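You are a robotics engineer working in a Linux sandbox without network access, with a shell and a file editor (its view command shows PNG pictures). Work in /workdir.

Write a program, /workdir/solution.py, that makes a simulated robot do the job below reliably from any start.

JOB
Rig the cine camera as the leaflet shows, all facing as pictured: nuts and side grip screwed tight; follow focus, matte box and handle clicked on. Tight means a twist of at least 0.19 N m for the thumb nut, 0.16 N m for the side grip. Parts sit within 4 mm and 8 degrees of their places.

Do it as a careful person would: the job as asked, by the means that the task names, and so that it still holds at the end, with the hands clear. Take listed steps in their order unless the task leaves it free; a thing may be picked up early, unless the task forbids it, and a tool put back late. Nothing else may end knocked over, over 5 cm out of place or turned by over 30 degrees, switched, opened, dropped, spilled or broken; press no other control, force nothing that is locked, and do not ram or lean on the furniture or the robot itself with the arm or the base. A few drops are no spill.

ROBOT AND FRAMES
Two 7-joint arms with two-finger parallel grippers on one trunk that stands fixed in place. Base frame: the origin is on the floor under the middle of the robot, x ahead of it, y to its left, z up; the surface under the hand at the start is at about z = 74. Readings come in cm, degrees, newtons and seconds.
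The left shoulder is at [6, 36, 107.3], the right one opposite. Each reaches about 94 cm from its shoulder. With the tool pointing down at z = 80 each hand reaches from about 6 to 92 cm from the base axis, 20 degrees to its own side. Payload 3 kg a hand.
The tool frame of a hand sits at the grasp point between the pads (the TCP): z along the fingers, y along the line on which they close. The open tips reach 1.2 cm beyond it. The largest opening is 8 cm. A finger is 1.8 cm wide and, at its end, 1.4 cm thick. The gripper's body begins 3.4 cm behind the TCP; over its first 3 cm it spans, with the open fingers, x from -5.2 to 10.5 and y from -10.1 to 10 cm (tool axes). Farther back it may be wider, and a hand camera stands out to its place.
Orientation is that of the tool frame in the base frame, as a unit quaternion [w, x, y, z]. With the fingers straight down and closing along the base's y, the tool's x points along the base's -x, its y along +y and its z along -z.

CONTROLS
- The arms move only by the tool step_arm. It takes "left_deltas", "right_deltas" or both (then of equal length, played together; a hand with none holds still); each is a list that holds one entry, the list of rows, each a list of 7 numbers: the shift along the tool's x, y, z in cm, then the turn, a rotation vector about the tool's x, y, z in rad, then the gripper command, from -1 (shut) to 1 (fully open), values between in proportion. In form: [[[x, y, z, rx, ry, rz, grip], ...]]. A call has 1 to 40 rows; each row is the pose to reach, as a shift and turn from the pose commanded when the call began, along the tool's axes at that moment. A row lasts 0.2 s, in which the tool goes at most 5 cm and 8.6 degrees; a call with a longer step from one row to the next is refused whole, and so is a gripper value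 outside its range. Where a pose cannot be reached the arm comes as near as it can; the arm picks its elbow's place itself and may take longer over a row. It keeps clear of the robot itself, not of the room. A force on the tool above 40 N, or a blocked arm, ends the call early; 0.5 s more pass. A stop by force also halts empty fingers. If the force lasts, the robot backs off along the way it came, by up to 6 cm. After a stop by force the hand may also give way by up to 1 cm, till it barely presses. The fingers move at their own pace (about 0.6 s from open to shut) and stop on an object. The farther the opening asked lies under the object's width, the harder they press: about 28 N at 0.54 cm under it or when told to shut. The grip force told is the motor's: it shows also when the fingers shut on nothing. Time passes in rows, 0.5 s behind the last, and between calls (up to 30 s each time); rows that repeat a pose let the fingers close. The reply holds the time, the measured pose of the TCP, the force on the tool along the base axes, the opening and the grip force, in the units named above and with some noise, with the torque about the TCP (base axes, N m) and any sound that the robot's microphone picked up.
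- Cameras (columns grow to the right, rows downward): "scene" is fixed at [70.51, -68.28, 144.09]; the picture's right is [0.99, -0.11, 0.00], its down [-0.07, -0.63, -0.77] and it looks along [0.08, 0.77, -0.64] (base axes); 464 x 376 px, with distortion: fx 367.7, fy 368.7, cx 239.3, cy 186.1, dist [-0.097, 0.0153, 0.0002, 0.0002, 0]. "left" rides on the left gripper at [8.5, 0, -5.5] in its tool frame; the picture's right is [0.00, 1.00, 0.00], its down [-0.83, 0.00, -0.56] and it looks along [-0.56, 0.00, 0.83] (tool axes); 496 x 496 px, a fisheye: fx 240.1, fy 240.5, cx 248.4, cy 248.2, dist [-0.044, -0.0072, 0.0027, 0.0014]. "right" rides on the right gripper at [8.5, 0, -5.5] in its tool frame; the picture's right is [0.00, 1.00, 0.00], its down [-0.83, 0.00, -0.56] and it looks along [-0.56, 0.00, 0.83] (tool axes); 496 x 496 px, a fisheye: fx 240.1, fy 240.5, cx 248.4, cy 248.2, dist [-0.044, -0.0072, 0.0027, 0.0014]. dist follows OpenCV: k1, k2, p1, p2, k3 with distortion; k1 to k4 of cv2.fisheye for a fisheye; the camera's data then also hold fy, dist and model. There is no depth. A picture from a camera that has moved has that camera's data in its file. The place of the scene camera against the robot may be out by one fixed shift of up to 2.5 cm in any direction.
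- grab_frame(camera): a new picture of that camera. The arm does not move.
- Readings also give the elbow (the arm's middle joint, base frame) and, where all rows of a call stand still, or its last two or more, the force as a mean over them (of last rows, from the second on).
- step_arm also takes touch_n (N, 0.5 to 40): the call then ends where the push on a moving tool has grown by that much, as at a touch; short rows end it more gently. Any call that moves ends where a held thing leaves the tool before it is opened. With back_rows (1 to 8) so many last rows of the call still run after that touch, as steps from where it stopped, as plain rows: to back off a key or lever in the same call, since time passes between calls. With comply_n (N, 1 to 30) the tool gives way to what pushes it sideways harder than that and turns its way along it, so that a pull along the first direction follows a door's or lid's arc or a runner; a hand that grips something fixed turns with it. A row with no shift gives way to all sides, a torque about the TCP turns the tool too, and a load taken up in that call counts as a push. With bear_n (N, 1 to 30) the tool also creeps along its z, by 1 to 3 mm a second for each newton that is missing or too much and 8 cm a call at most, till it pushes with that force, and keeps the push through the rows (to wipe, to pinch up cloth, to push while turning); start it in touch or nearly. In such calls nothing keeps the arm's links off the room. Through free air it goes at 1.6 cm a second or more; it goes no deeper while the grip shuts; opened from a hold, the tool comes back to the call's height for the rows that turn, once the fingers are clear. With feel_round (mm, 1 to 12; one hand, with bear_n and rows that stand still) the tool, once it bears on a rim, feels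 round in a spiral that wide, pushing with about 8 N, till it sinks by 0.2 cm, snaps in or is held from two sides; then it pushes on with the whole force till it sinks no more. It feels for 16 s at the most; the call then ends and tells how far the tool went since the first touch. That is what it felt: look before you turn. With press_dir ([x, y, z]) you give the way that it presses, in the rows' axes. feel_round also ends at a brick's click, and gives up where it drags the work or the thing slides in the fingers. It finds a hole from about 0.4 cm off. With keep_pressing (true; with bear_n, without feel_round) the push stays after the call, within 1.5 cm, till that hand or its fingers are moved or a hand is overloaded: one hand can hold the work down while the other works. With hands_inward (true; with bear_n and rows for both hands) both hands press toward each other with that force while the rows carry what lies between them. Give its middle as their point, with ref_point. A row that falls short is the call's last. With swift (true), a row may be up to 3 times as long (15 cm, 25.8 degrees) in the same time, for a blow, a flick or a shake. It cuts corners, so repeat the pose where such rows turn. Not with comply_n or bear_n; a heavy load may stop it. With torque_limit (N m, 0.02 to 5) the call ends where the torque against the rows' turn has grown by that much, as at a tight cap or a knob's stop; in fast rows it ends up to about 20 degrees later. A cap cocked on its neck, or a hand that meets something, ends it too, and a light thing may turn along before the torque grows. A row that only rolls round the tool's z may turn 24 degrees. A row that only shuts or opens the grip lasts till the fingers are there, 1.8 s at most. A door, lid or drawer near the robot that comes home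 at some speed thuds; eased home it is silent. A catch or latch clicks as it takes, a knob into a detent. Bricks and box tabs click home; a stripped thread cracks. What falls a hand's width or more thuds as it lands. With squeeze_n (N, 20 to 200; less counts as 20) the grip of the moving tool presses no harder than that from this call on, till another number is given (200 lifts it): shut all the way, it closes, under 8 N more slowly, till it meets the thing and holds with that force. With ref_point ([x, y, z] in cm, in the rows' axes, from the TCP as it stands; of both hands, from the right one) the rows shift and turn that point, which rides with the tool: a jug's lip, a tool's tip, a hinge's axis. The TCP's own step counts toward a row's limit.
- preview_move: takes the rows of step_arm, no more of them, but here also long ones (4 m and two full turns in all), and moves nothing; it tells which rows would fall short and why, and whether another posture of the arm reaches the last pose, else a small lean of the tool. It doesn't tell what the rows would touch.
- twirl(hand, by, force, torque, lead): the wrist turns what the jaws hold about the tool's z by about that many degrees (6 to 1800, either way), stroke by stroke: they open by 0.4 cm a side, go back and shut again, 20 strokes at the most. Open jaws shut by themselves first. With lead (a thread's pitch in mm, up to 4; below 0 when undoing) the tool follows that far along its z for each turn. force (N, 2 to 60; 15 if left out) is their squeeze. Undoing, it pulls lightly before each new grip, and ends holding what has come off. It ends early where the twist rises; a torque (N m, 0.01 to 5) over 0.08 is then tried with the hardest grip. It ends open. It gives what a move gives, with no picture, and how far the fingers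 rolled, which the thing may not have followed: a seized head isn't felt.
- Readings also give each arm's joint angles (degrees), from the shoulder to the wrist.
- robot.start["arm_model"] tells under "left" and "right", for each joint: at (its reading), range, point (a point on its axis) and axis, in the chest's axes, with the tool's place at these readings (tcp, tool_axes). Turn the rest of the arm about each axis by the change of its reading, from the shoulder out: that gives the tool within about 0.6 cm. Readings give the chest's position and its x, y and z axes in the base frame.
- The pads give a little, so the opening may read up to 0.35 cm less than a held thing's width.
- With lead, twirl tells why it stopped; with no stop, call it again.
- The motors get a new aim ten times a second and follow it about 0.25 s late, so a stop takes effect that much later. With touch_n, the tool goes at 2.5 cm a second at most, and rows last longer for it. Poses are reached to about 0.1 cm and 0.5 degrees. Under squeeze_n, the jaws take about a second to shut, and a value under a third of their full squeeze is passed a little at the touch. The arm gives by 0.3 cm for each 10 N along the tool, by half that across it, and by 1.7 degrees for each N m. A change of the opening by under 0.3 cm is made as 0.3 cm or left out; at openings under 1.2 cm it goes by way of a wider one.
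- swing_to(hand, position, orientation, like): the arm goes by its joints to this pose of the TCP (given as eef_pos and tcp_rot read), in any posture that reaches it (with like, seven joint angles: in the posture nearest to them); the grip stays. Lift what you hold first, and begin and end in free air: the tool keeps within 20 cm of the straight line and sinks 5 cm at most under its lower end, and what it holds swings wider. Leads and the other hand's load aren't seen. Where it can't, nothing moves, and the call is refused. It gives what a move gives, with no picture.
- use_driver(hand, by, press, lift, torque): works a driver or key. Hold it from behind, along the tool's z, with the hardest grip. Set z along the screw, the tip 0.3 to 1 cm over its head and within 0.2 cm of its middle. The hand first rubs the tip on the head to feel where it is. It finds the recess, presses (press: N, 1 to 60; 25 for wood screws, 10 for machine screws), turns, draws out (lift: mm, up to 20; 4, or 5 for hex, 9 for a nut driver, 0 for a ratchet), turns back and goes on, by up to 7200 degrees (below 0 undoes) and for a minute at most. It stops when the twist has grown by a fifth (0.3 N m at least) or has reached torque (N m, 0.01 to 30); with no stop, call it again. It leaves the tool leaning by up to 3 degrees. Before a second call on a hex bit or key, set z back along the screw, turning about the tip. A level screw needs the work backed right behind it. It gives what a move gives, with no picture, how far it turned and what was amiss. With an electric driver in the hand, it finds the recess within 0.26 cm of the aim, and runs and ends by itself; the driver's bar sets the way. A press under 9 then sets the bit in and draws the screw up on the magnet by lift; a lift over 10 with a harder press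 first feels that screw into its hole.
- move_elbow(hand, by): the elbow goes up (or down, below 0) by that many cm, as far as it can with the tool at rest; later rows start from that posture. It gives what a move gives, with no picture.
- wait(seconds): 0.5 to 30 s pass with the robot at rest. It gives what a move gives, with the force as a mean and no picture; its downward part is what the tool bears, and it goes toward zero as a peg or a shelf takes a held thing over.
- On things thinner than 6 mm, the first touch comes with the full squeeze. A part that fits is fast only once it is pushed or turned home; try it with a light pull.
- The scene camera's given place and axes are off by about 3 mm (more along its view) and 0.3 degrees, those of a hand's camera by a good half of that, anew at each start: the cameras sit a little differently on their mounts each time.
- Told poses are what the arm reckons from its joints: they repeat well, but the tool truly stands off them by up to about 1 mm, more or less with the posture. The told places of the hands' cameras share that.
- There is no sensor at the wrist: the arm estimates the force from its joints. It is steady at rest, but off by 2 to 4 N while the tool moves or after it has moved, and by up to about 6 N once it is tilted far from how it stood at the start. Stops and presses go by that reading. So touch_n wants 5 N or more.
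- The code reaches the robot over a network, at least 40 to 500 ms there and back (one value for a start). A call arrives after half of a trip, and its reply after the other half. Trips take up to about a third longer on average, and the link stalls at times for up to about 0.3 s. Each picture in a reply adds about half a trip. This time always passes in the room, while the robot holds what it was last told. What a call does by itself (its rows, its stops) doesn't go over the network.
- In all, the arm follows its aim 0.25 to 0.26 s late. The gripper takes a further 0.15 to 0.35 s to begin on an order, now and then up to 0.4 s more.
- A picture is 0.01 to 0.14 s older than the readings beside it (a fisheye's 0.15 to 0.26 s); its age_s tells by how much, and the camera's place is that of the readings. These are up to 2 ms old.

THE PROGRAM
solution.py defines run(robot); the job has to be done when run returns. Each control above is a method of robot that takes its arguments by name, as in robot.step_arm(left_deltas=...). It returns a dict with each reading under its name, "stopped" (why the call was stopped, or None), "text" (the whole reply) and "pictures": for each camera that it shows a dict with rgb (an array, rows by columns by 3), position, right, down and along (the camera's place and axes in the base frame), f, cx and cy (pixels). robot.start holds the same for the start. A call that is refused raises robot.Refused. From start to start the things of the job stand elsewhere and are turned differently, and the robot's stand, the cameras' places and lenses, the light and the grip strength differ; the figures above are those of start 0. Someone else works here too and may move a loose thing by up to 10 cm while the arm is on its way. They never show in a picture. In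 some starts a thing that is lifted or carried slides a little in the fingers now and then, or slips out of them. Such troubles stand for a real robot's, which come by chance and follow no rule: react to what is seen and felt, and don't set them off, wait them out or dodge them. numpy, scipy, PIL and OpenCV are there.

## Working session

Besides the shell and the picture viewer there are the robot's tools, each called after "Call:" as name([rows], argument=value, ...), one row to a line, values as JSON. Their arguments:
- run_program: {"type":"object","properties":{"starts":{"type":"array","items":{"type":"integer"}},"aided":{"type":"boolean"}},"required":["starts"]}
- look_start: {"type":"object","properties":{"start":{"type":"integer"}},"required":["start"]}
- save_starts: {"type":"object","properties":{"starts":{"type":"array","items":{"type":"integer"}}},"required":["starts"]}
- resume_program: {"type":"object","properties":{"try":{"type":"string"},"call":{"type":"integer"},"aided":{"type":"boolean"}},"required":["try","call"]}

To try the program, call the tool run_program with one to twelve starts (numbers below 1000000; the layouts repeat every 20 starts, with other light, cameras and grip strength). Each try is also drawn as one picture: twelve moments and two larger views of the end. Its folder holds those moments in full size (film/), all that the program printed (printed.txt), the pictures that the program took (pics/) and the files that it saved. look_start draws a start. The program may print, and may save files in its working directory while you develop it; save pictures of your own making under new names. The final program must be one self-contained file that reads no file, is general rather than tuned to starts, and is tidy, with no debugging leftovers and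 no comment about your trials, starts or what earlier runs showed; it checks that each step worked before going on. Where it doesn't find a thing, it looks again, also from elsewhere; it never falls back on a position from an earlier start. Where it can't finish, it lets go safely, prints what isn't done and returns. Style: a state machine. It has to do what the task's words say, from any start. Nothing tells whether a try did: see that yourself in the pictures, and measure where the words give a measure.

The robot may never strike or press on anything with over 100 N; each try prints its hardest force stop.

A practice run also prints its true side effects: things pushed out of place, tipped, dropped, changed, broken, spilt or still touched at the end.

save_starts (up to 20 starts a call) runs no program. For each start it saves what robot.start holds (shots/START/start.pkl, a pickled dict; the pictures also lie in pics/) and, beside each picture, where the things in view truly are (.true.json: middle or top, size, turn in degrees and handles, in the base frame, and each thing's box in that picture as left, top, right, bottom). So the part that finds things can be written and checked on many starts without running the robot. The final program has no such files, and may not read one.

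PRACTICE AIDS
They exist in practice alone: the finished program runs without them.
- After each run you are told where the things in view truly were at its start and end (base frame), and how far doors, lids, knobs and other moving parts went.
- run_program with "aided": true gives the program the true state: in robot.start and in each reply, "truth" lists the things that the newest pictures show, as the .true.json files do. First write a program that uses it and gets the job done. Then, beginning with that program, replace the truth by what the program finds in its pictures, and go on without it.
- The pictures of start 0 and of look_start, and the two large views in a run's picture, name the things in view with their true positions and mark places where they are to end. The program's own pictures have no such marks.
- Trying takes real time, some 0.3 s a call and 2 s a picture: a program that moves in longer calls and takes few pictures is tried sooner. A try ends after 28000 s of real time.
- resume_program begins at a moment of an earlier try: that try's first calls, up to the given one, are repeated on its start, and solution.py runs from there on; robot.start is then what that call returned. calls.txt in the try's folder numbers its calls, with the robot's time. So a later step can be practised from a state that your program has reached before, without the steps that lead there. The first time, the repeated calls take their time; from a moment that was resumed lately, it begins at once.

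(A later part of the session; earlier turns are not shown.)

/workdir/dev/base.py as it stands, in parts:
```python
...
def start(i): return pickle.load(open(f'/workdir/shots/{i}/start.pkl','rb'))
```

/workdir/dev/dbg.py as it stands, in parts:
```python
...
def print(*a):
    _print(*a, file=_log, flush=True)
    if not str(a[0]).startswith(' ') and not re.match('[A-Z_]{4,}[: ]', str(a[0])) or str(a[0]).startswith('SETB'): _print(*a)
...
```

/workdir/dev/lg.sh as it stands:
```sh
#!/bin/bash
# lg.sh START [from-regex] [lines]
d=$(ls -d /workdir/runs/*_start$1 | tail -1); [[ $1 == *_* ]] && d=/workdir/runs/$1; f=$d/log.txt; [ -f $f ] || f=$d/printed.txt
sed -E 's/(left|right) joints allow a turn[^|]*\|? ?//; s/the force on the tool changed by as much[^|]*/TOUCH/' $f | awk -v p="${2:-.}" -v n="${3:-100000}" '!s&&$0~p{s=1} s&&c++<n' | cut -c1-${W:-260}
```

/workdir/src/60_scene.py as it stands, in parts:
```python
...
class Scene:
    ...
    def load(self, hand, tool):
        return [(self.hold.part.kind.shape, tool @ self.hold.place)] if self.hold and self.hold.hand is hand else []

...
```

```bash
cd /workdir; grep -E "#30[23] " runs/026_start3/log.txt | cut -c1-900; sed -n 300,304p runs/026_start3/calls.txt; W=220 bash dev/lg.sh 3 'GRASP: cage post t366' 24; python3 - <<'EOF'
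import pickle,numpy as np
s=pickle.load(open('/workdir/shots/3/start.pkl','rb'))
for h in('left','right'): print(h,s['arm_model'][h]['range'],s['arm_model'][h]['at'], np.round(s['arm_model'][h]['axis'],2).tolist(), np.round(s['arm_model'][h]['point'],1).tolist())
EOF
grep -h "joints allow" runs/026_start3/log.txt | head -2
```

```text
   #302 t706 r n14  -> [54.87, -58.63, 94.32] w7.99 F[-1, -2, -1] G0 Tz-0.03 yaw-2 
   #303 t708 r n25 {'touch_n': 12} -> [54.83, -58.49, 91.96] w7.99 F[2, 0, 3] G0 Tz0.09 yaw-2 right hand out of reach, approached as far as the arm can: row 6 (row 6: joint 1, 7 at its end (1 is at the shoulder); short by 0.6 cm and 1.0 degrees)
300 694.6 s grab_frame
301 701.5 s step_arm
302 705.5 s step_arm
303 707.6 s step_arm
304 710.6 s step_arm
GRASP: cage post t366 cpu26
   #163 t367 r n1  -> [63.33, -31.56, 86.66] w3.56 F[0, 0, 0] G0 Tz0.13 yaw-30 
   #164 t371 r n15 {'touch_n': 7} -> [63.31, -31.64, 80.65] w3.56 F[1, -2, 1] G0 Tz-0.05 yaw-30 
   #165 t373 r n1  -> [63.31, -31.64, 80.66] w1.46 F[1, -2, 1] G31 Tz-0.05 yaw-30 
   #166 t374 r n5 {'touch_n': 20} -> [63.31, -31.63, 83.01] w1.46 F[1, -1, -1] G31 Tz-0.18 yaw-30 
ALIGN: cage post t374 cpu26
   #167 t378 r n15  -> [60.52, -12.07, 96.83] w1.46 F[1, -1, 1] G31 Tz-0.10 yaw-1 
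   #168 view 26 right
     refit_rig rod base 0.53*0.81 moved [0.07, 0.04, 0.05] [0.0, -0.0, -0.3] ERR [0.14, 0.21, -0.03] yaw -0.5 tilt 0.0/0.0
     refit_held cage post 0.68 0.75 moved [0.08, -0.08, 0.03] [-0.4, -0.9, 0.0] ERR [-0.09, 0.14, -0.09] yaw 0.0 tilt 1.1/1.0
   #169 t381 r n7 {'touch_n': 8} -> [60.56, -12.03, 93.99] w1.46 F[0, -1, 1] G31 Tz0.09 yaw-1 
   #170 view 27 right
     refit_rig rod base 0.53*0.82 moved [-0.03, -0.0, -0.02] [-0.0, 0.0, 0.1] ERR [0.12, 0.2, -0.05] yaw -0.3 tilt 0.0/0.0
     refit_held cage post 0.69 0.74 moved [-0.0, -0.01, 0.03] [-0.1, 0.1, 0.1] ERR [-0.08, 0.09, -0.01] yaw 0.0 tilt 0.2/1.0
INSERT: cage post t381 cpu26
   #171 t384 r n2  -> [60.58, -12.04, 93.63] w1.46 F[1, -2, 0] G31 Tz0.04 yaw-1 
   #172 t387 r n29 {'touch_n': 7} -> [60.47, -12.04, 88.78] w1.46 F[-2, -2, 1] G31 Tz-0.09 yaw-1 stopped in row 15 (right hand): TOUCH
   #173 t412 r n2 {'feel_round': 4, 'bear_n': 12, 'press_dir': [0.01, 0.0, 1.0]} -> [60.12, -12.47, 84.25] w1.46 F[6, -1, 6] G31 Tz-0.22 yaw-1 the right tool went since the first touch: [-0.27, -0.43, -0.02]
     height 0.03
RELEASE: cage post t412 cpu26
   #174 t414 r n1  -> [60.13, -12.47, 84.25] w3.55 F[0, -2, 2] G0 Tz-0.14 yaw-1 
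   #175 t416 r n7  -> [59.82, -12.53, 90.91] w3.55 F[-1, 0, 0] G0 Tz-0.03 yaw-0 
   #176 view 28 right
     fit cage post 0.53*0.89 moved [-0.16, -0.39, 0.06] [0.9, -0.3, -0.0] ERR [0.12, 0.05, -0.02] yaw 0.0 tilt 0.9/0.0
left [[-164.0, 164.0], [-99.0, 99.0], [-164.0, 164.0], [6.0, 174.0], [-164.0, 164.0], [-33.0, 179.0], [-209.0, 119.0]] [34.71, 5.22, 4.45, 124.17, -0.5, 50.62, 39.55] [[0.0, 0.0, -1.0], [0.57, 0.82, 0.0], [-0.07, 0.05, -1.0], [0.63, 0.78, -0.01], [-0.6, 0.49, 0.63], [0.64, 0.77, -0.0], [0.0, 0.0, 1.0]] [[6.0, 36.0, 0.0], [6.0, 36.0, 0.0], [8.4, 34.4, 31.5], [14.7, 29.2, 30.7], [41.7, 7.0, 12.7], [41.7, 7.0, 12.7], [48.5, 1.4, 2.0]]
right [[-164.0, 164.0], [-99.0, 99.0], [-164.0, 164.0], [6.0, 174.0], [-164.0, 164.0], [-33.0, 179.0], [-209.0, 119.0]] [-5.59, -12.62, -0.72, 128.94, -0.17, 63.63, -6.31] [[0.0, 0.0, 1.0], [0.1, 1.0, 0.0], [-0.22, 0.02, 0.98], [0.11, 0.99, 0.0], [0.89, -0.1, -0.44], [0.11, 0.99, 0.0], [0.0, 0.0, -1.0]] [[6.0, -36.0, 0.0], [6.0, -36.0, 0.0], [-0.9, -35.3, 30.8], [7.1, -36.2, 32.6], [45.0, -40.4, 23.0], [45.0, -40.4, 23.0], [53.7, -41.3, 12.3]]
```

```bash
cd /workdir; cat > dev/sb.sh <<'EOF'
#!/bin/bash
# sb.sh START [before] [after] : context of each setback, surveys folded
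W=${W:-210} bash /workdir/dev/lg.sh $1 | awk '/^SURVEY/{print; s=1; next} /stock|^[a-zA-Z]/{s=0} /stock/{print; s=1; next} !s' | grep -v " view " | sed -E 's/ G[0-9]+ Tz[-0-9.]+//' | grep -B${2:-6} -A${3:-4} -E "^[a-z][a-z ]*: "
EOF
bash dev/sb.sh 8 9 5 | head -70
```

```text
INSERT: cage post t317 cpu37
   #157 t318 r n2  -> [48.23, 5.53, 93.78] w1.55 F[0, -1, 0] yaw-180 
   #158 t322 r n29 {'touch_n': 7} -> [48.41, 5.47, 89.81] w1.55 F[5, 0, -1] yaw-180 stopped in row 14 (right hand): TOUCH
   #159 t327 r n2 {'feel_round': 4, 'bear_n': 12, 'press_dir': [0.03, 0.0, 1.0]} -> [48.58, 5.51, 84.25] w1.55 F[-1, 0, 2] yaw-180 the right tool went since the first touch: [0.17, 0.02, -5.48] | st
     height -0.11
RELEASE: cage post t327 cpu37
   #160 t328 r n1  -> [48.57, 5.51, 84.25] w3.55 F[-1, 0, 1] yaw-180 
   #161 t330 r n7  -> [48.59, 5.6, 91.28] w3.55 F[0, 0, 1] yaw-180 
     fit cage post 0.50*0.95 moved [0.02, -0.1, 0.02] [-0.3, 0.1, 0.0] ERR [-0.05, 0.0, -0.15] yaw 0.0 tilt 0.4/0.0
cage post: no hand can take it as it lies
RECOVER: cage post t330 cpu37
SURVEY: cage post t330 cpu37
     stock cage post [57.2, -10.8, 74.4]/0/0, cine camera [63.6, 39.6, 74.3]/166/0, matte box [63.4, 48.9, 74.3]/-90/0, teal filter [49.9, 49.1, 74.4]/-90/0, orange filter [50.2, 46.6, 74.4]/90/15, top plate [5
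PLAN cage post right p0 mount lean 0/0 op 3.6/3.6 goal [57.   5.4 77.9] 30 y [0.  0.  6.3] w1.6
APPROACH: cage post t372 cpu58
--
     refit_rig rod base 0.51*0.78 moved [0.05, 0.04, 0.01] [0.0, -0.2, 0.0] ERR [0.07, 0.1, -0.09] yaw -0.3 tilt 0.0/0.0
     refit_held cage post 0.65 0.63 moved [-0.27, 0.04, 0.02] [0.1, 2.4, -0.1] ERR [-0.22, 0.06, -0.04] yaw 0.0 tilt 2.7/0.0
   #196 t409 r n7 {'touch_n': 8} -> [57.1, 5.44, 93.87] w1.52 F[0, -1, 1] yaw-0 
     refit_rig rod base 0.49*0.78 moved [-0.01, 0.01, -0.01] [-0.0, 0.0, -0.0] ERR [0.07, 0.11, -0.1] yaw -0.3 tilt 0.0/0.0
     refit_held cage post 0.60 0.61 moved [-0.06, 0.0, -0.0] [-0.0, 0.5, -0.2] ERR [-0.24, 0.06, -0.08] yaw 0.0 tilt 0.8/2.0
INSERT: cage post t409 cpu59
   #198 t411 r n2  -> [57.1, 5.46, 93.61] w1.52 F[0, -1, 0] yaw-0 
   #199 t412 r n29 {'touch_n': 7} -> [57.08, 5.51, 93.29] w1.52 F[1, -1, 0] yaw-0 stopped in row 6 (right hand): TOUCH
   #200 t423 r n2 {'feel_round': 4, 'bear_n': 12, 'press_dir': [-0.05, -0.0, 1.0]} -> [56.94, 5.43, 85.3] w1.52 F[0, 0, 0] yaw-0 the right tool went since the first touch: [-0.15, -0.06, -8.0]
cage post: it doesn't go onto its seat
RECOVER: cage post t423 cpu59
   #201 t426 r n10 {'touch_n': 12} -> [56.93, 5.41, 87.78] w1.52 F[0, 0, 0] yaw-0 
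ALIGN: cage post t426 cpu59
   #202 t428 r n8  -> [57.06, 5.55, 96.72] w1.52 F[0, -1, -1] yaw0 
     refit_rig rod base 0.49*0.77 moved [0.04, 0.02, 0.01] [0.0, -0.0, -0.1] ERR [0.1, 0.13, -0.09] yaw -0.4 tilt 0.0/0.0
     refit_held cage post 0.55 0.65 moved [-0.2, 0.0, 0.01] [-0.0, 1.8, 0.0] ERR [-0.24, 0.05, -0.12] yaw 0.0 tilt 1.8/2.0
   #204 t430 r n7 {'touch_n': 8} -> [57.05, 5.5, 93.79] w1.52 F[1, 0, 0] yaw0 
     refit_rig rod base 0.49*0.76 moved [-0.03, -0.01, -0.02] [-0.0, 0.0, 0.0] ERR [0.07, 0.12, -0.11] yaw -0.4 tilt 0.0/0.0
     refit_held cage post 0.56 0.56 moved [-0.01, -0.0, 0.01] [-0.0, 0.0, 0.1] ERR [-0.27, 0.0, -0.04] yaw 0.0 tilt 0.1/4.0
INSERT: cage post t430 cpu59
   #206 t432 r n2  -> [57.07, 5.5, 93.56] w1.52 F[1, 0, 0] yaw0 
   #207 t434 r n29 {'touch_n': 7} -> [57.08, 5.52, 93.28] w1.52 F[1, 1, 0] yaw0 stopped in row 6 (right hand): TOUCH
   #208 t445 r n2 {'feel_round': 4, 'bear_n': 12, 'press_dir': [-0.08, -0.0, 1.0]} -> [56.93, 5.43, 85.26] w1.52 F[1, 0, 0] yaw0 the right tool went since the first touch: [-0.15, -0.09, -8.02]
cage post: it doesn't go onto its seat
RECOVER: cage post t445 cpu60
   #209 t447 r n10 {'touch_n': 12} -> [56.93, 5.45, 87.72] w1.52 F[3, -1, -1] yaw0 
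ALIGN: cage post t447 cpu60
   #210 t450 r n8  -> [57.1, 5.54, 96.7] w1.52 F[0, -1, 0] yaw-0 
     refit_rig rod base 0.49*0.79 moved [0.02, -0.04, 0.03] [0.0, -0.0, -0.1] ERR [0.09, 0.08, -0.08] yaw -0.5 tilt 0.0/0.0
--
RELEASE: teal filter t603 cpu67
   #285 t604 l n1  -> [52.87, 19.13, 88.22] w4.55 F[0, 0, -1] yaw90 
   #286 t605 l n6  -> [52.85, 19.18, 95.19] w4.55 F[0, 0, -2] yaw90 
     fit teal filter 0.55*0.96 moved [0.03, -0.2, -0.05] [-0.0, 0.2, 0.2] ERR [0.03, -0.1, -0.12] yaw 0.0 tilt 0.2/0.0
PLAN orange filter left p0 mount lean 15/0 op 4.5/4.5 goal [52.9 21.  78.5] 90 y [0.  0.  9.6] w2.5
APPROACH: orange filter t605 cpu67
   #288 t607 l n1  -> [52.86, 19.18, 95.18] w4.55 F[0, -1, -2] yaw90 
   #289 t609 l n11  -> [49.47, 42.33, 90.45] w4.55 F[1, 0, 0] yaw90 
     fit orange filter 0.27*0.72 moved [0.17, -0.56, -0.03] [-2.7, -0.9, 1.5] ERR [0.14, 0.44, -0.11] yaw 0.0 tilt 12.1/0.0
orange filter: it is no longer where it was seen
RECOVER: orange filter t609 cpu68
   #291 t611 l n5  -> [49.4, 41.35, 94.35] w4.55 F[1, 1, -1] yaw90 
SURVEY: orange filter t611 cpu68
     stock orange filter [50.0, 44.5, 74.3]/-90/0, top plate [51.0, -32.8, 74.9]/6/10, thumb nut [47.7, -17.1, 74.3]/0/0, thumb nut [47.2, -11.7, 74.4]/0/0, microphone [63.3, -17.3, 74.4]/-87/0, battery [54.0, 
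PLAN orange filter left p0 mount lean 0/0 op 4.5/4.5 goal [52.9 20.9 78.6] -90 y [0.  0.  9.6] w2.5
```

```bash
cd /workdir; bash dev/sb.sh 17 4 6; bash dev/sb.sh 4 2 5;  bash dev/sb.sh 10 4 6
```

```text
   #54 t142 l n1  -> [53.03, 63.34, 75.92] w1.77 F[-1, 2, 2] yaw-180 
   #55 t144 l n5 {'touch_n': 20} -> [53.05, 63.34, 78.37] w1.77 F[-1, 1, -1] yaw-180 
ALIGN: follow focus t144 cpu35
   #56 t145 l n23  -> [52.98, 63.38, 90.34] w0.00 F[-1, 1, 0] yaw-180 stopped in row 5 (left hand): the held thing left the tool; the commanded pose is now the measured one
follow focus: it slipped out of the fingers
RECOVER: follow focus t145 cpu35
   #57 t147 l n6  -> [52.96, 63.32, 94.29] w0.00 F[-2, 1, 0] yaw-180 
SURVEY: follow focus t147 cpu35
     stock follow focus [66.3, 67.7, 74.9]/-78/9, side grip [52.5, -13.7, 74.4]/0/0, cage post [57.6, -16.0, 74.4]/0/0, cage post [57.4, -11.1, 74.4]/0/0, cine camera [65.4, 33.6, 74.3]/-90/0, matte box [63.5, 
PLAN follow focus left p0 mount lean 9/0 op 3.8/2.3 goal [53.7 14.3 75.9] -90 x [0. 0. 2.] w1.8
APPROACH: follow focus t189 cpu67
--
   #287 t618 r n1  -> [51.82, -32.29, 76.78] w6.94 F[-2, -1, 1] yaw-158 
   #288 t620 r n5 {'touch_n': 20} -> [51.85, -32.26, 79.1] w6.94 F[-2, -1, -3] yaw-158 
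ALIGN: top plate t620 cpu78
   #289 t623 r n30  -> [52.47, -18.86, 90.26] w5.54 F[-1, 0, -1] yaw-104 heard: thud | stopped in row 13 (right hand): the held thing left the tool; the commanded pose is now the measured one
top plate: it slipped out of the fingers
RECOVER: top plate t623 cpu78
   #290 t625 r n5  -> [52.9, -19.19, 94.21] w0.00 F[-2, 0, -2] yaw-104 
SURVEY: top plate t625 cpu78
     stock top plate [50.1, -18.2, 75.2]/167/13, thumb nut [47.5, -11.5, 77.2]/145/167, thumb nut [47.4, -11.3, 74.3]/0/0, microphone [63.2, -18.0, 74.3]/-90/0, battery [53.9, 32.2, 74.4]/-90/0, top handle [68.
PLAN top plate left p0 mount lean 13/0 op 8.0/8.0 goal [53.6  6.8 85.1] -91 x [0.  0.  1.2] w7.0
APPROACH: top plate t666 cpu98
--
RELEASE: top plate t723 cpu99
   #330 t724 l n1  -> [53.62, 6.68, 87.04] w7.99 F[-1, 0, 1] yaw179 
   #331 t726 l n6  -> [53.47, 6.66, 94.01] w7.99 F[1, 0, 1] yaw179 
     fit top plate 0.60*0.77 moved [-0.05, -0.03, -0.01] [-1.5, 0.5, 0.2] ERR [-0.05, 0.02, 0.07] yaw 0.3 tilt 1.5/2.0
thumb nut: no hand can take it as it lies
RECOVER: thumb nut t726 cpu100
SURVEY: thumb nut t726 cpu100
     stock thumb nut [47.1, -16.7, 74.2]/0/0, thumb nut [47.4, -11.4, 74.2]/0/0, microphone [63.1, -18.0, 74.4]/-89/0, battery [53.9, 32.2, 74.4]/-90/0, top handle [68.6, -15.8, 74.2]/-89/0, field monitor [65.8
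PLAN thumb nut right p0 mount lean 0/0 op 4.5/4.5 goal [49.3  4.7 85.9] -1 y [0.  0.  1.8] w2.5
APPROACH: thumb nut t765 cpu103
   #356 t770 r n1  -> [50.89, -13.5, 99.01] w4.56 F[-2, 0, 0] yaw-30 
   #265 t549 r n9 {'touch_n': 12} -> [52.74, -19.27, 83.21] w2.96 F[1, 0, 0] yaw151 
     fit thumb nut 0.56*0.54 moved [-0.04, 0.02, -0.01] [-0.0, -0.0, -0.2] ERR [0.01, 0.04, 0.04] yaw 0.0 tilt 0.0/0.0
thumb nut: it is no longer where it was seen
RECOVER: thumb nut t549 cpu41
   #267 t551 r n5  -> [52.73, -19.25, 87.26] w2.96 F[1, 1, 0] yaw151 
SURVEY: thumb nut t551 cpu41
     stock thumb nut [52.4, -19.2, 74.5]/-168/8, thumb nut [52.9, -24.6, 74.4]/0/0, microphone [68.4, -25.3, 74.4]/-85/0, battery [59.2, 20.7, 74.3]/95/0, top handle [73.9, -23.0, 74.4]/-86/0, field monitor [71
PLAN thumb nut right p0 mount lean 8/0 op 3.0/4.5 goal [54.2 -3.  86. ] 150 y [0.  0.  1.8] w2.5
--
   #294 t617 r n9 {'touch_n': 12} -> [53.7, -18.89, 83.29] w2.96 F[1, -1, 0] yaw-137 
     fit thumb nut 0.53*0.54 moved [0.01, 0.01, -0.03] [0.8, -0.8, -0.0] ERR [-0.05, 0.04, 0.12] yaw 0.0 tilt 7.1/0.0
thumb nut: it is no longer where it was seen
RECOVER: thumb nut t617 cpu58
   #296 t619 r n6  -> [54.27, -18.73, 87.25] w2.96 F[1, -2, 0] yaw-137 
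SURVEY: thumb nut t619 cpu58
     stock thumb nut [52.5, -19.2, 74.4]/-148/4, thumb nut [52.9, -24.6, 74.4]/0/0, microphone [68.4, -25.3, 74.3]/-86/0, battery [59.3, 20.7, 74.3]/95/0, top handle [73.9, -23.0, 74.4]/-87/0, field monitor [71
PLAN thumb nut right p0 mount lean 4/0 op 4.5/4.5 goal [54.3 -3.  86. ] 120 y [0.  0.  1.8] w2.5
   #253 t496 r n1  -> [66.71, -30.42, 77.39] w0.96 F[1, 0, 3] yaw-179 
   #254 t498 r n5 {'touch_n': 20} -> [66.69, -30.39, 79.78] w0.96 F[-1, 1, -3] yaw-179 
ALIGN: top plate t498 cpu35
   #255 t501 r n20  -> [65.12, -8.86, 90.73] w0.00 F[-1, 1, 3] yaw-174 heard: thud | stopped in row 12 (right hand): the held thing left the tool; the commanded pose is now the measured one
top plate: it slipped out of the fingers
RECOVER: top plate t501 cpu35
   #256 t502 r n6  -> [65.12, -8.89, 94.72] w0.00 F[-2, 2, 0] yaw-174 
SURVEY: top plate t502 cpu35
     stock top plate [65.0, -7.5, 74.9]/-77/12, thumb nut [62.4, -16.9, 74.3]/0/0, thumb nut [62.8, -13.0, 74.4]/0/0, microphone [77.8, -18.0, 74.3]/-88/0, battery [68.7, 30.9, 74.4]/-85/0, top handle [83.4, -1
PLAN top plate right p2 MOVE lean 5/7 op 3.0/3.0 goal [ 65.5 -41.5  74. ] -90 y [1.8 0.  1.5] w1.0
APPROACH: top plate t542 cpu45
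```

```bash
cd /workdir; export OMP_NUM_THREADS=1 OPENBLAS_NUM_THREADS=1; grep -n -B1 "fit thumb nut 0.5[36]\*0.54" runs/026_start4/log.txt | cut -c1-100; grep -m1 stock runs/026_start8/log.txt | cut -c1-900;  grep -m2 stock runs/026_start8/log.txt | tail -1| cut -c1-900; grep -h "^     fit" runs/02[36]*/log.txt | python3 -c "
import sys,re,collections,numpy as np
d=collections.defaultdict(list)
for l in sys.stdin:
    m=re.match(r'\s+fit ([a-z ]+) (\S+)\*(\S+) ',l)
    if m: d[m[1]].append((float(m[2]),float(m[3])))
for k,v in d.items():
    v=np.array(v); print('%-14s n%3d score'%(k,len(v)),np.percentile(v[:,0],[0,3,10,50]).round(2),'agree',np.percentile(v[:,1],[0,3,10,50]).round(2),'merit',np.percentile(v.prod(1),[0,3,10,50]).round(2))
"
```

```text
409-   #266 view 49 right
410:     fit thumb nut 0.56*0.54 moved [-0.04, 0.02, -0.01] [-0.0, -0.0, -0.2] ERR [0.01, 0.04, 0.04
--
455-   #295 view 61 right
456:     fit thumb nut 0.53*0.54 moved [0.01, 0.01, -0.03] [0.8, -0.8, -0.0] ERR [-0.05, 0.04, 0.12]
     stock rod base [61.6, 14.4, 73.9]/9/0, follow focus [52.4, 38.0, 74.3]/-90/0, side grip [52.5, -13.8, 74.3]/0/0, cage post [57.5, -15.7, 74.4]/0/0, cage post [57.3, -10.8, 81.3]/-100/178, cine camera [63.6, 39.6, 74.3]/166/0, matte box [63.4, 48.9, 74.3]/-90/0, teal filter [49.9, 49.1, 74.3]/-90/0, orange filter [49.9, 44.5, 74.3]/-90/0, top plate [51.0, -32.8, 74.9]/6/10, thumb nut [47.7, -17.2, 74.3]/0/0, thumb nut [47.2, -11.7, 74.3]/0/0, microphone [63.3, -17.2, 74.3]/-87/0, battery [53.9, 32.2, 74.4]/-90/0, top handle [68.7, -14.7, 74.2]/-84/0, field monitor [66.6, -26.0, 74.2]/-85/0
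     stock cage post [57.2, -10.8, 74.4]/0/0, cine camera [63.6, 39.6, 74.3]/166/0, matte box [63.4, 48.9, 74.3]/-90/0, teal filter [49.9, 49.1, 74.4]/-90/0, orange filter [50.2, 46.6, 74.4]/90/15, top plate [51.0, -32.8, 74.8]/6/10, thumb nut [47.7, -17.1, 74.2]/0/0, thumb nut [47.2, -11.7, 74.3]/0/0, microphone [63.4, -17.2, 74.3]/-87/0, battery [53.9, 32.2, 74.4]/-90/0, top handle [68.7, -14.7, 74.2]/-84/0, field monitor [66.6, -26.0, 74.2]/-85/0
follow focus   n 75 score [0.11 0.41 0.48 0.63] agree [0.53 0.7  0.71 0.86] merit [0.06 0.32 0.35 0.55]
side grip      n 42 score [0.45 0.53 0.57 0.7 ] agree [0.86 0.87 0.9  0.94] merit [0.43 0.51 0.52 0.65]
cage post      n 86 score [0.   0.28 0.46 0.59] agree [0.   0.69 0.75 0.89] merit [0.   0.2  0.36 0.5 ]
cine camera    n 42 score [0.48 0.48 0.49 0.6 ] agree [0.61 0.68 0.69 0.92] merit [0.33 0.33 0.37 0.55]
matte box      n 84 score [0.5  0.54 0.57 0.69] agree [0.75 0.75 0.81 0.93] merit [0.38 0.42 0.45 0.65]
teal filter    n 40 score [0.4  0.4  0.43 0.55] agree [0.8  0.82 0.85 0.89] merit [0.36 0.37 0.39 0.5 ]
orange filter  n 40 score [0.27 0.32 0.38 0.46] agree [0.72 0.72 0.77 0.84] merit [0.19 0.28 0.33 0.42]
top plate      n 78 score [0.07 0.55 0.6  0.67] agree [0.59 0.74 0.78 0.87] merit [0.04 0.43 0.47 0.58]
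thumb nut      n 66 score [0.53 0.59 0.65 0.74] agree [0.54 0.69 0.73 0.9 ] merit [0.29 0.45 0.48 0.67]
microphone     n 30 score [0.54 0.57 0.6  0.66] agree [0.77 0.78 0.8  0.89] merit [0.42 0.46 0.47 0.58]
battery        n 30 score [0.53 0.55 0.63 0.7 ] agree [0.77 0.79 0.82 0.88] merit [0.42 0.45 0.51 0.64]
top handle     n 50 score [0.53 0.53 0.56 0.66] agree [0.74 0.76 0.8  0.88] merit [0.41 0.43 0.45 0.59]
field monitor  n 30 score [0.52 0.55 0.6  0.68] agree [0.68 0.74 0.82 0.89] merit [0.46 0.46 0.48 0.6 ]
```

```bash
cd /workdir; wc src/*.py; cat src/00_head.py src/50_arm.py
```

```text
    91    288   2226 src/00_head.py
   161    884   7551 src/10_shape.py
   143    949   6894 src/20_models.py
   152   1092   8784 src/25_kinds.py
   133    851   6989 src/30_view.py
   132    899   7493 src/35_fit.py
   258   1697  14570 src/40_find.py
   232   1198  10492 src/50_arm.py
   252   1414  12006 src/60_scene.py
   246   1771  14866 src/70_plan.py
   379   1825  17334 src/80_job.py
  2179  12868 109205 total
"""Rig the cine camera as the leaflet shows.

Every part is a small 3-D model.  The models are fitted to the edges in the hand
cameras' pictures, on the table and in the fingers, and a state machine takes
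the parts through the leaflet's steps.  Lengths are cm; a pose is a 4x4 matrix.
"""
import copy
import functools
import itertools
import re

import cv2
import numpy as np
from scipy.ndimage import binary_fill_holes, distance_transform_edt, maximum_filter, uniform_filter
from scipy.spatial import ConvexHull
from scipy.spatial.transform import Rotation


# ---------------------------------------------------------------- geometry

def unit(v):
    v = np.asarray(v, float)
    return v / (np.linalg.norm(v, axis=-1, keepdims=True) + 1e-12)


def turn(axis, degrees):
    return Rotation.from_euler(axis, degrees, degrees=True).as_matrix()


def pose(at=(0, 0, 0), rot=None):
    m = np.eye(4)
    m[:3, 3] = at
    if rot is not None:
        m[:3, :3] = rot
    return m


def inverse(m):
    return pose(-m[:3, :3].T @ m[:3, 3], m[:3, :3].T)


def apply(m, points):
    return np.asarray(points, float) @ m[:3, :3].T + m[:3, 3]


def shifted(m, by):
    return pose(m[:3, 3] + by, m[:3, :3])


def nudged(m, twist):
    """The pose shifted by twist[:3] and turned about its origin by twist[3:]."""
    return pose(m[:3, 3] + twist[:3], Rotation.from_rotvec(twist[3:]).as_matrix() @ m[:3, :3])


def twist_between(a, b):
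    """The twist that nudges pose a into pose b."""
    return np.r_[b[:3, 3] - a[:3, 3], Rotation.from_matrix(b[:3, :3] @ a[:3, :3].T).as_rotvec()]


def gap_between(a, b):
    """Distance (cm) and angle (degrees) between two poses."""
    twist = twist_between(a, b)
    return np.linalg.norm(twist[:3]), np.degrees(np.linalg.norm(twist[3:]))


def heading(m):
    return np.degrees(np.arctan2(m[1, 0], m[0, 0]))


def tilt(m):
    return np.degrees(np.arccos(np.clip(m[2, 2], -1, 1)))


def lean(tool):
    """Degrees between a hand's fingers and straight down."""
    return 180 - tilt(tool)


def backed(tool, by):
    return tool @ pose((0, 0, -by))


def wrap(degrees):
    return (degrees + 180) % 360 - 180


TABLE = 74.0
UP = np.array([0.0, 0.0, 1.0])
DOWN = np.diag([-1.0, 1.0, -1.0])


# ---------------------------------------------------------------- the arms

class Kinematics:
    """One arm's joints, from the model that the robot gives at the start."""

    def __init__(self, model, chest):
        self.zero = np.radians(model["at"])
        self.limits = np.radians(model["range"])
        self.points = np.array(model["point"], float) + chest
        self.axes = unit(model["axis"])
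        self.tool = pose(np.array(model["tcp"]) + chest,
                         Rotation.from_matrix(np.array(model["tool_axes"], float).T).as_matrix())

    def forward(self, joints):
        """The tool's pose, and each joint's point and axis."""
        turns = Rotation.from_rotvec(self.axes * (joints - self.zero)[:, None]).as_matrix()
        rot, at, points, axes = np.eye(3), np.zeros(3), [], []
        for step, point, axis in zip(turns, self.points, self.axes):
            points.append(rot @ point + at)
            axes.append(rot @ axis)
            rot = rot @ step
            at = points[-1] - rot @ point
        return pose(at, rot) @ self.tool, np.array(points), np.array(axes)

    def solve(self, target, joints, rounds=12):
        """Joint angles for the target by small steps from `joints`, with the elbow kept up, or None."""
        for round_ in range(rounds):
            tool, points, axes = self.forward(joints)
            error = twist_between(tool, target) * [1, 1, 1, 30, 30, 30]
            if np.abs(error).max() < 0.1:
                return joints
            jacobian = np.vstack([np.cross(axes, tool[:3, 3] - points).T, 30 * axes.T])
            ease = -0.5 * joints * [0, 0, 1, 0, 1, 0, 0] * (round_ < 2)
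            step = ease + jacobian.T @ np.linalg.solve(jacobian @ jacobian.T + np.eye(6), error - jacobian @ ease)
            joints = joints + step * min(1, 0.4 / np.abs(step).max())
        return None

    def slack(self, joints):
        """Degrees left to the nearest joint limit; a stretched elbow counts as one."""
        room = np.minimum(joints - self.limits[:, 0], self.limits[:, 1] - joints)
        return min(np.degrees(room.min()), np.degrees(joints[3]) - 38)

    def follow(self, poses, joints, margin=7):
        """The joint angles along a path, or None where it can't be followed."""
        margin = min(margin, self.slack(joints) - 1)
        track = []
        for target in poses:
            joints = self.solve(target, joints)
            if joints is None or self.slack(joints) < margin:
                return None
            track.append(joints)
        return track

    def spins(self, start, end, joints):
        """The joint angles in which the arm comes from start to end, turning either way round."""
        tracks = (self.follow(between(start, end, spin, 8, 25), joints) for spin in both_ways(spin_between(start, end)))
        return (track[-1] for track in tracks if track)


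def between(start, end, spin=None, step=3.0, degrees=7.0, bow=0.0):
    """Evenly spaced poses up to `end`.  `spin` is the turn about the vertical, `bow` a swerve on the way."""
    spin = spin_between(start, end) if spin is None else spin
    rock = Rotation.from_matrix(turn("z", -spin) @ end[:3, :3] @ start[:3, :3].T).as_rotvec()
    way = end[:3, 3] - start[:3, 3]
    count = int(max(1, np.ceil((np.linalg.norm(way) + 4 * np.linalg.norm(bow)) / step),
                    np.ceil((abs(spin) + np.degrees(np.linalg.norm(rock))) / degrees)))
    return [pose(start[:3, 3] + share * way + 4 * share * (1 - share) * bow,
                 turn("z", share * spin) @ Rotation.from_rotvec(share * rock).as_matrix() @ start[:3, :3])
            for share in np.arange(1, count + 1) / count]


def both_ways(spin):
    return spin, spin - np.copysign(360, spin)


def spin_between(start, end):
    _, _, z, w = Rotation.from_matrix(end[:3, :3] @ start[:3, :3].T).as_quat()
    return wrap(2 * np.degrees(np.arctan2(z, w)))


class Trouble(Exception):
    """A step didn't go as it should."""


class Lost(Trouble):
    """The rig isn't where it was last seen."""


class Link:
    """The robot, with its newest readings and the sounds that it has heard."""

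    def __init__(self, robot):
        self.robot, self.reading, self.sounds = robot, robot.start, []

    def call(self, control, **arguments):
        try:
            reply = getattr(self.robot, control)(**arguments)
        except self.robot.Refused as refusal:
            raise Trouble(f"{control} was refused: {refusal}") from None
        if "left_eef_pos" in reply:
            self.reading = reply
        self.sounds += re.findall("snap|click|pop", " ".join(re.findall("heard: (.*)", reply["text"])))
        return reply

    def last_catch(self):
        """The last sound of a catch: a snap or click as it takes, a pop as it lets go."""
        return self.sounds[-1] if self.sounds else None


class Hand:
    LENS = np.radians(34.2)
    MOUNT = pose((8.5, 0, -5.5), np.array([[0, -np.cos(LENS), -np.sin(LENS)], [1, 0, 0],
                                           [0, -np.sin(LENS), np.cos(LENS)]]))

    def __init__(self, link, side):
        self.link, self.side = link, side
        self.arm = Kinematics(link.reading["arm_model"][side], link.reading["chest position"])
        self.aim = self.tool
        self.asked = 8.0
        self.mount = self.MOUNT
        self.sign = 1 if side == "left" else -1
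        self.shoulder = self.arm.points[0, :2]
        self.home = pose((46, 47 * self.sign, 106), DOWN)
        self.home_joints = next(self.arm.spins(self.tool, self.home, self.joints), self.joints)

    def read(self, name):
        return self.link.reading[f"{self.side}_{name}"]

    @property
    def tool(self):
        w, x, y, z = self.read("tcp_rot")
        return pose(self.read("eef_pos"), Rotation.from_quat([x, y, z, w]).as_matrix())

    @property
    def joints(self):
        return np.radians(self.read("joint angles"))

    @property
    def opening(self):
        return self.read("grip_width")

    @property
    def force(self):
        return np.array(self.read("wrist_force"))

    @property
    def twist(self):
        return self.read("ft_torque")[2]

    def reaches(self, tool):
        """The joint angles at that pose, in a list that is empty where the arm can't get there from above."""
        off = backed(tool, STANDOFF)
        above = shifted(off, max(0, 98 - off[2, 3]) * UP)
        tracks = (self.arm.follow(between(above, off, 0, 8) + [tool], joints)
                  for joints in self.arm.spins(self.home, above, self.home_joints))
        return [track[-1] for track in itertools.islice(filter(None, tracks), 1)]

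    def strain(self, tool):
        """A price for reaching far, for a cramped elbow, and for turning the wrist near its stops."""
        out = tool[:2, 3] - self.shoulder
        reach, elbow = np.linalg.norm(out), np.linalg.norm(backed(tool, 25)[:2, 3] - self.shoulder)
        wrist = wrap(heading(tool) + 180 - np.degrees(np.arctan2(out[1], out[0])) + 45 * self.sign)
        return 0.05 * reach + 0.4 * max(0, reach - 68) + 0.3 * max(0, 34 - elbow) + 0.04 * max(0, abs(wrist) - 100)

    def play(self, poses, **options):
        """Send the poses as rows, and keep track of the pose that the arm aims at."""
        for first in range(0, len(poses), 40):
            chunk = poses[first:first + 40]
            steps = [inverse(self.aim) @ p for p in chunk]
            rows = [[*map(float, s[:3, 3]), *map(float, Rotation.from_matrix(s[:3, :3]).as_rotvec()),
                     self.asked / 4 - 1] for s in steps]
            reply = self.link.call("step_arm", **{f"{self.side}_deltas": [rows]}, **options)
            if "on the row's line" in reply["text"]:
                way = unit((chunk[-1] - self.aim)[:3, 3])
                row = min(chunk, key=lambda p: gap_between(p, self.tool)[0])
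                self.aim = shifted(row, way * (way @ (self.tool - row)[:3, 3]))
            elif reply["stopped"] or "commanded pose" in reply["text"] or "bear_n" in options:
                self.aim = self.tool
            else:
                self.aim = chunk[-1]
            if reply["stopped"] or gap_between(self.tool, chunk[-1])[0] > 1.5:
                break
        return reply

    def trim(self):
        """At rest in free air: where the tool stands off its aim, reckon further moves from the tool."""
        distance, angle = gap_between(self.aim, self.tool)
        self.aim = pose((self.tool if distance > 0.12 else self.aim)[:3, 3], (self.tool if angle > 0.7 else self.aim)[:3, :3])

    def glide(self, target, step=3.0, degrees=7.0, **options):
        return self.play(between(self.aim, target, None, step, degrees), **options)

    def settle(self, target, step=1.5):
        """Go to a pose nearby and come to rest there."""
        for _ in range(3):
            self.play(between(self.aim, target, None, step) + [target])
            if self.aim is target:
                break

    def roll(self, axis, angle, step, **options):
        """Roll about the z of the pose `axis`, to that many degrees from it."""
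        now = heading(inverse(axis) @ self.aim)
        return self.play([axis @ pose(rot=turn("z", a)) for a in np.linspace(now, angle, int(abs(angle - now) / step) + 2)],
                         **options)

    def open_to(self, width, **options):
        self.asked = float(np.clip(width, 0, 8))
        return self.play([self.aim], **options)

    def look(self):
        return self.view(self.link.call("grab_frame", camera=self.side)["pictures"][self.side])

    def view(self, picture):
        view = View(picture)
        view.tool = pose(self.tool[:3, 3], view.place[:3, :3] @ self.MOUNT[:3, :3].T)
        view.place = view.tool @ self.mount
        view.hand, view.opening = self, self.opening
        return view

    def calibrate(self, views):
        """Find how the camera truly sits on the hand, from the fingers' edges in its pictures."""
        own = [view for view in views if view.hand is self]
        jaws = Shape([solid.moved(pose((0, side * own[0].opening / 2, 0)))
                      for side in BOTH for solid in finger(side)[:3]], 0.1)
        seen = [view.moved(inverse(view.tool)) for view in own]
        for view in seen:
            view.bodies = []
        fit = Fit(jaws, np.eye(4), seen, np.array([0.2, 0.2, 0.2, 0.17, 0.17, 0.17]))
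        if fit.score > LIKELY:
            self.mount = inverse(fit.place) @ self.mount
        for view in own:
            view.place = view.tool @ self.mount
```

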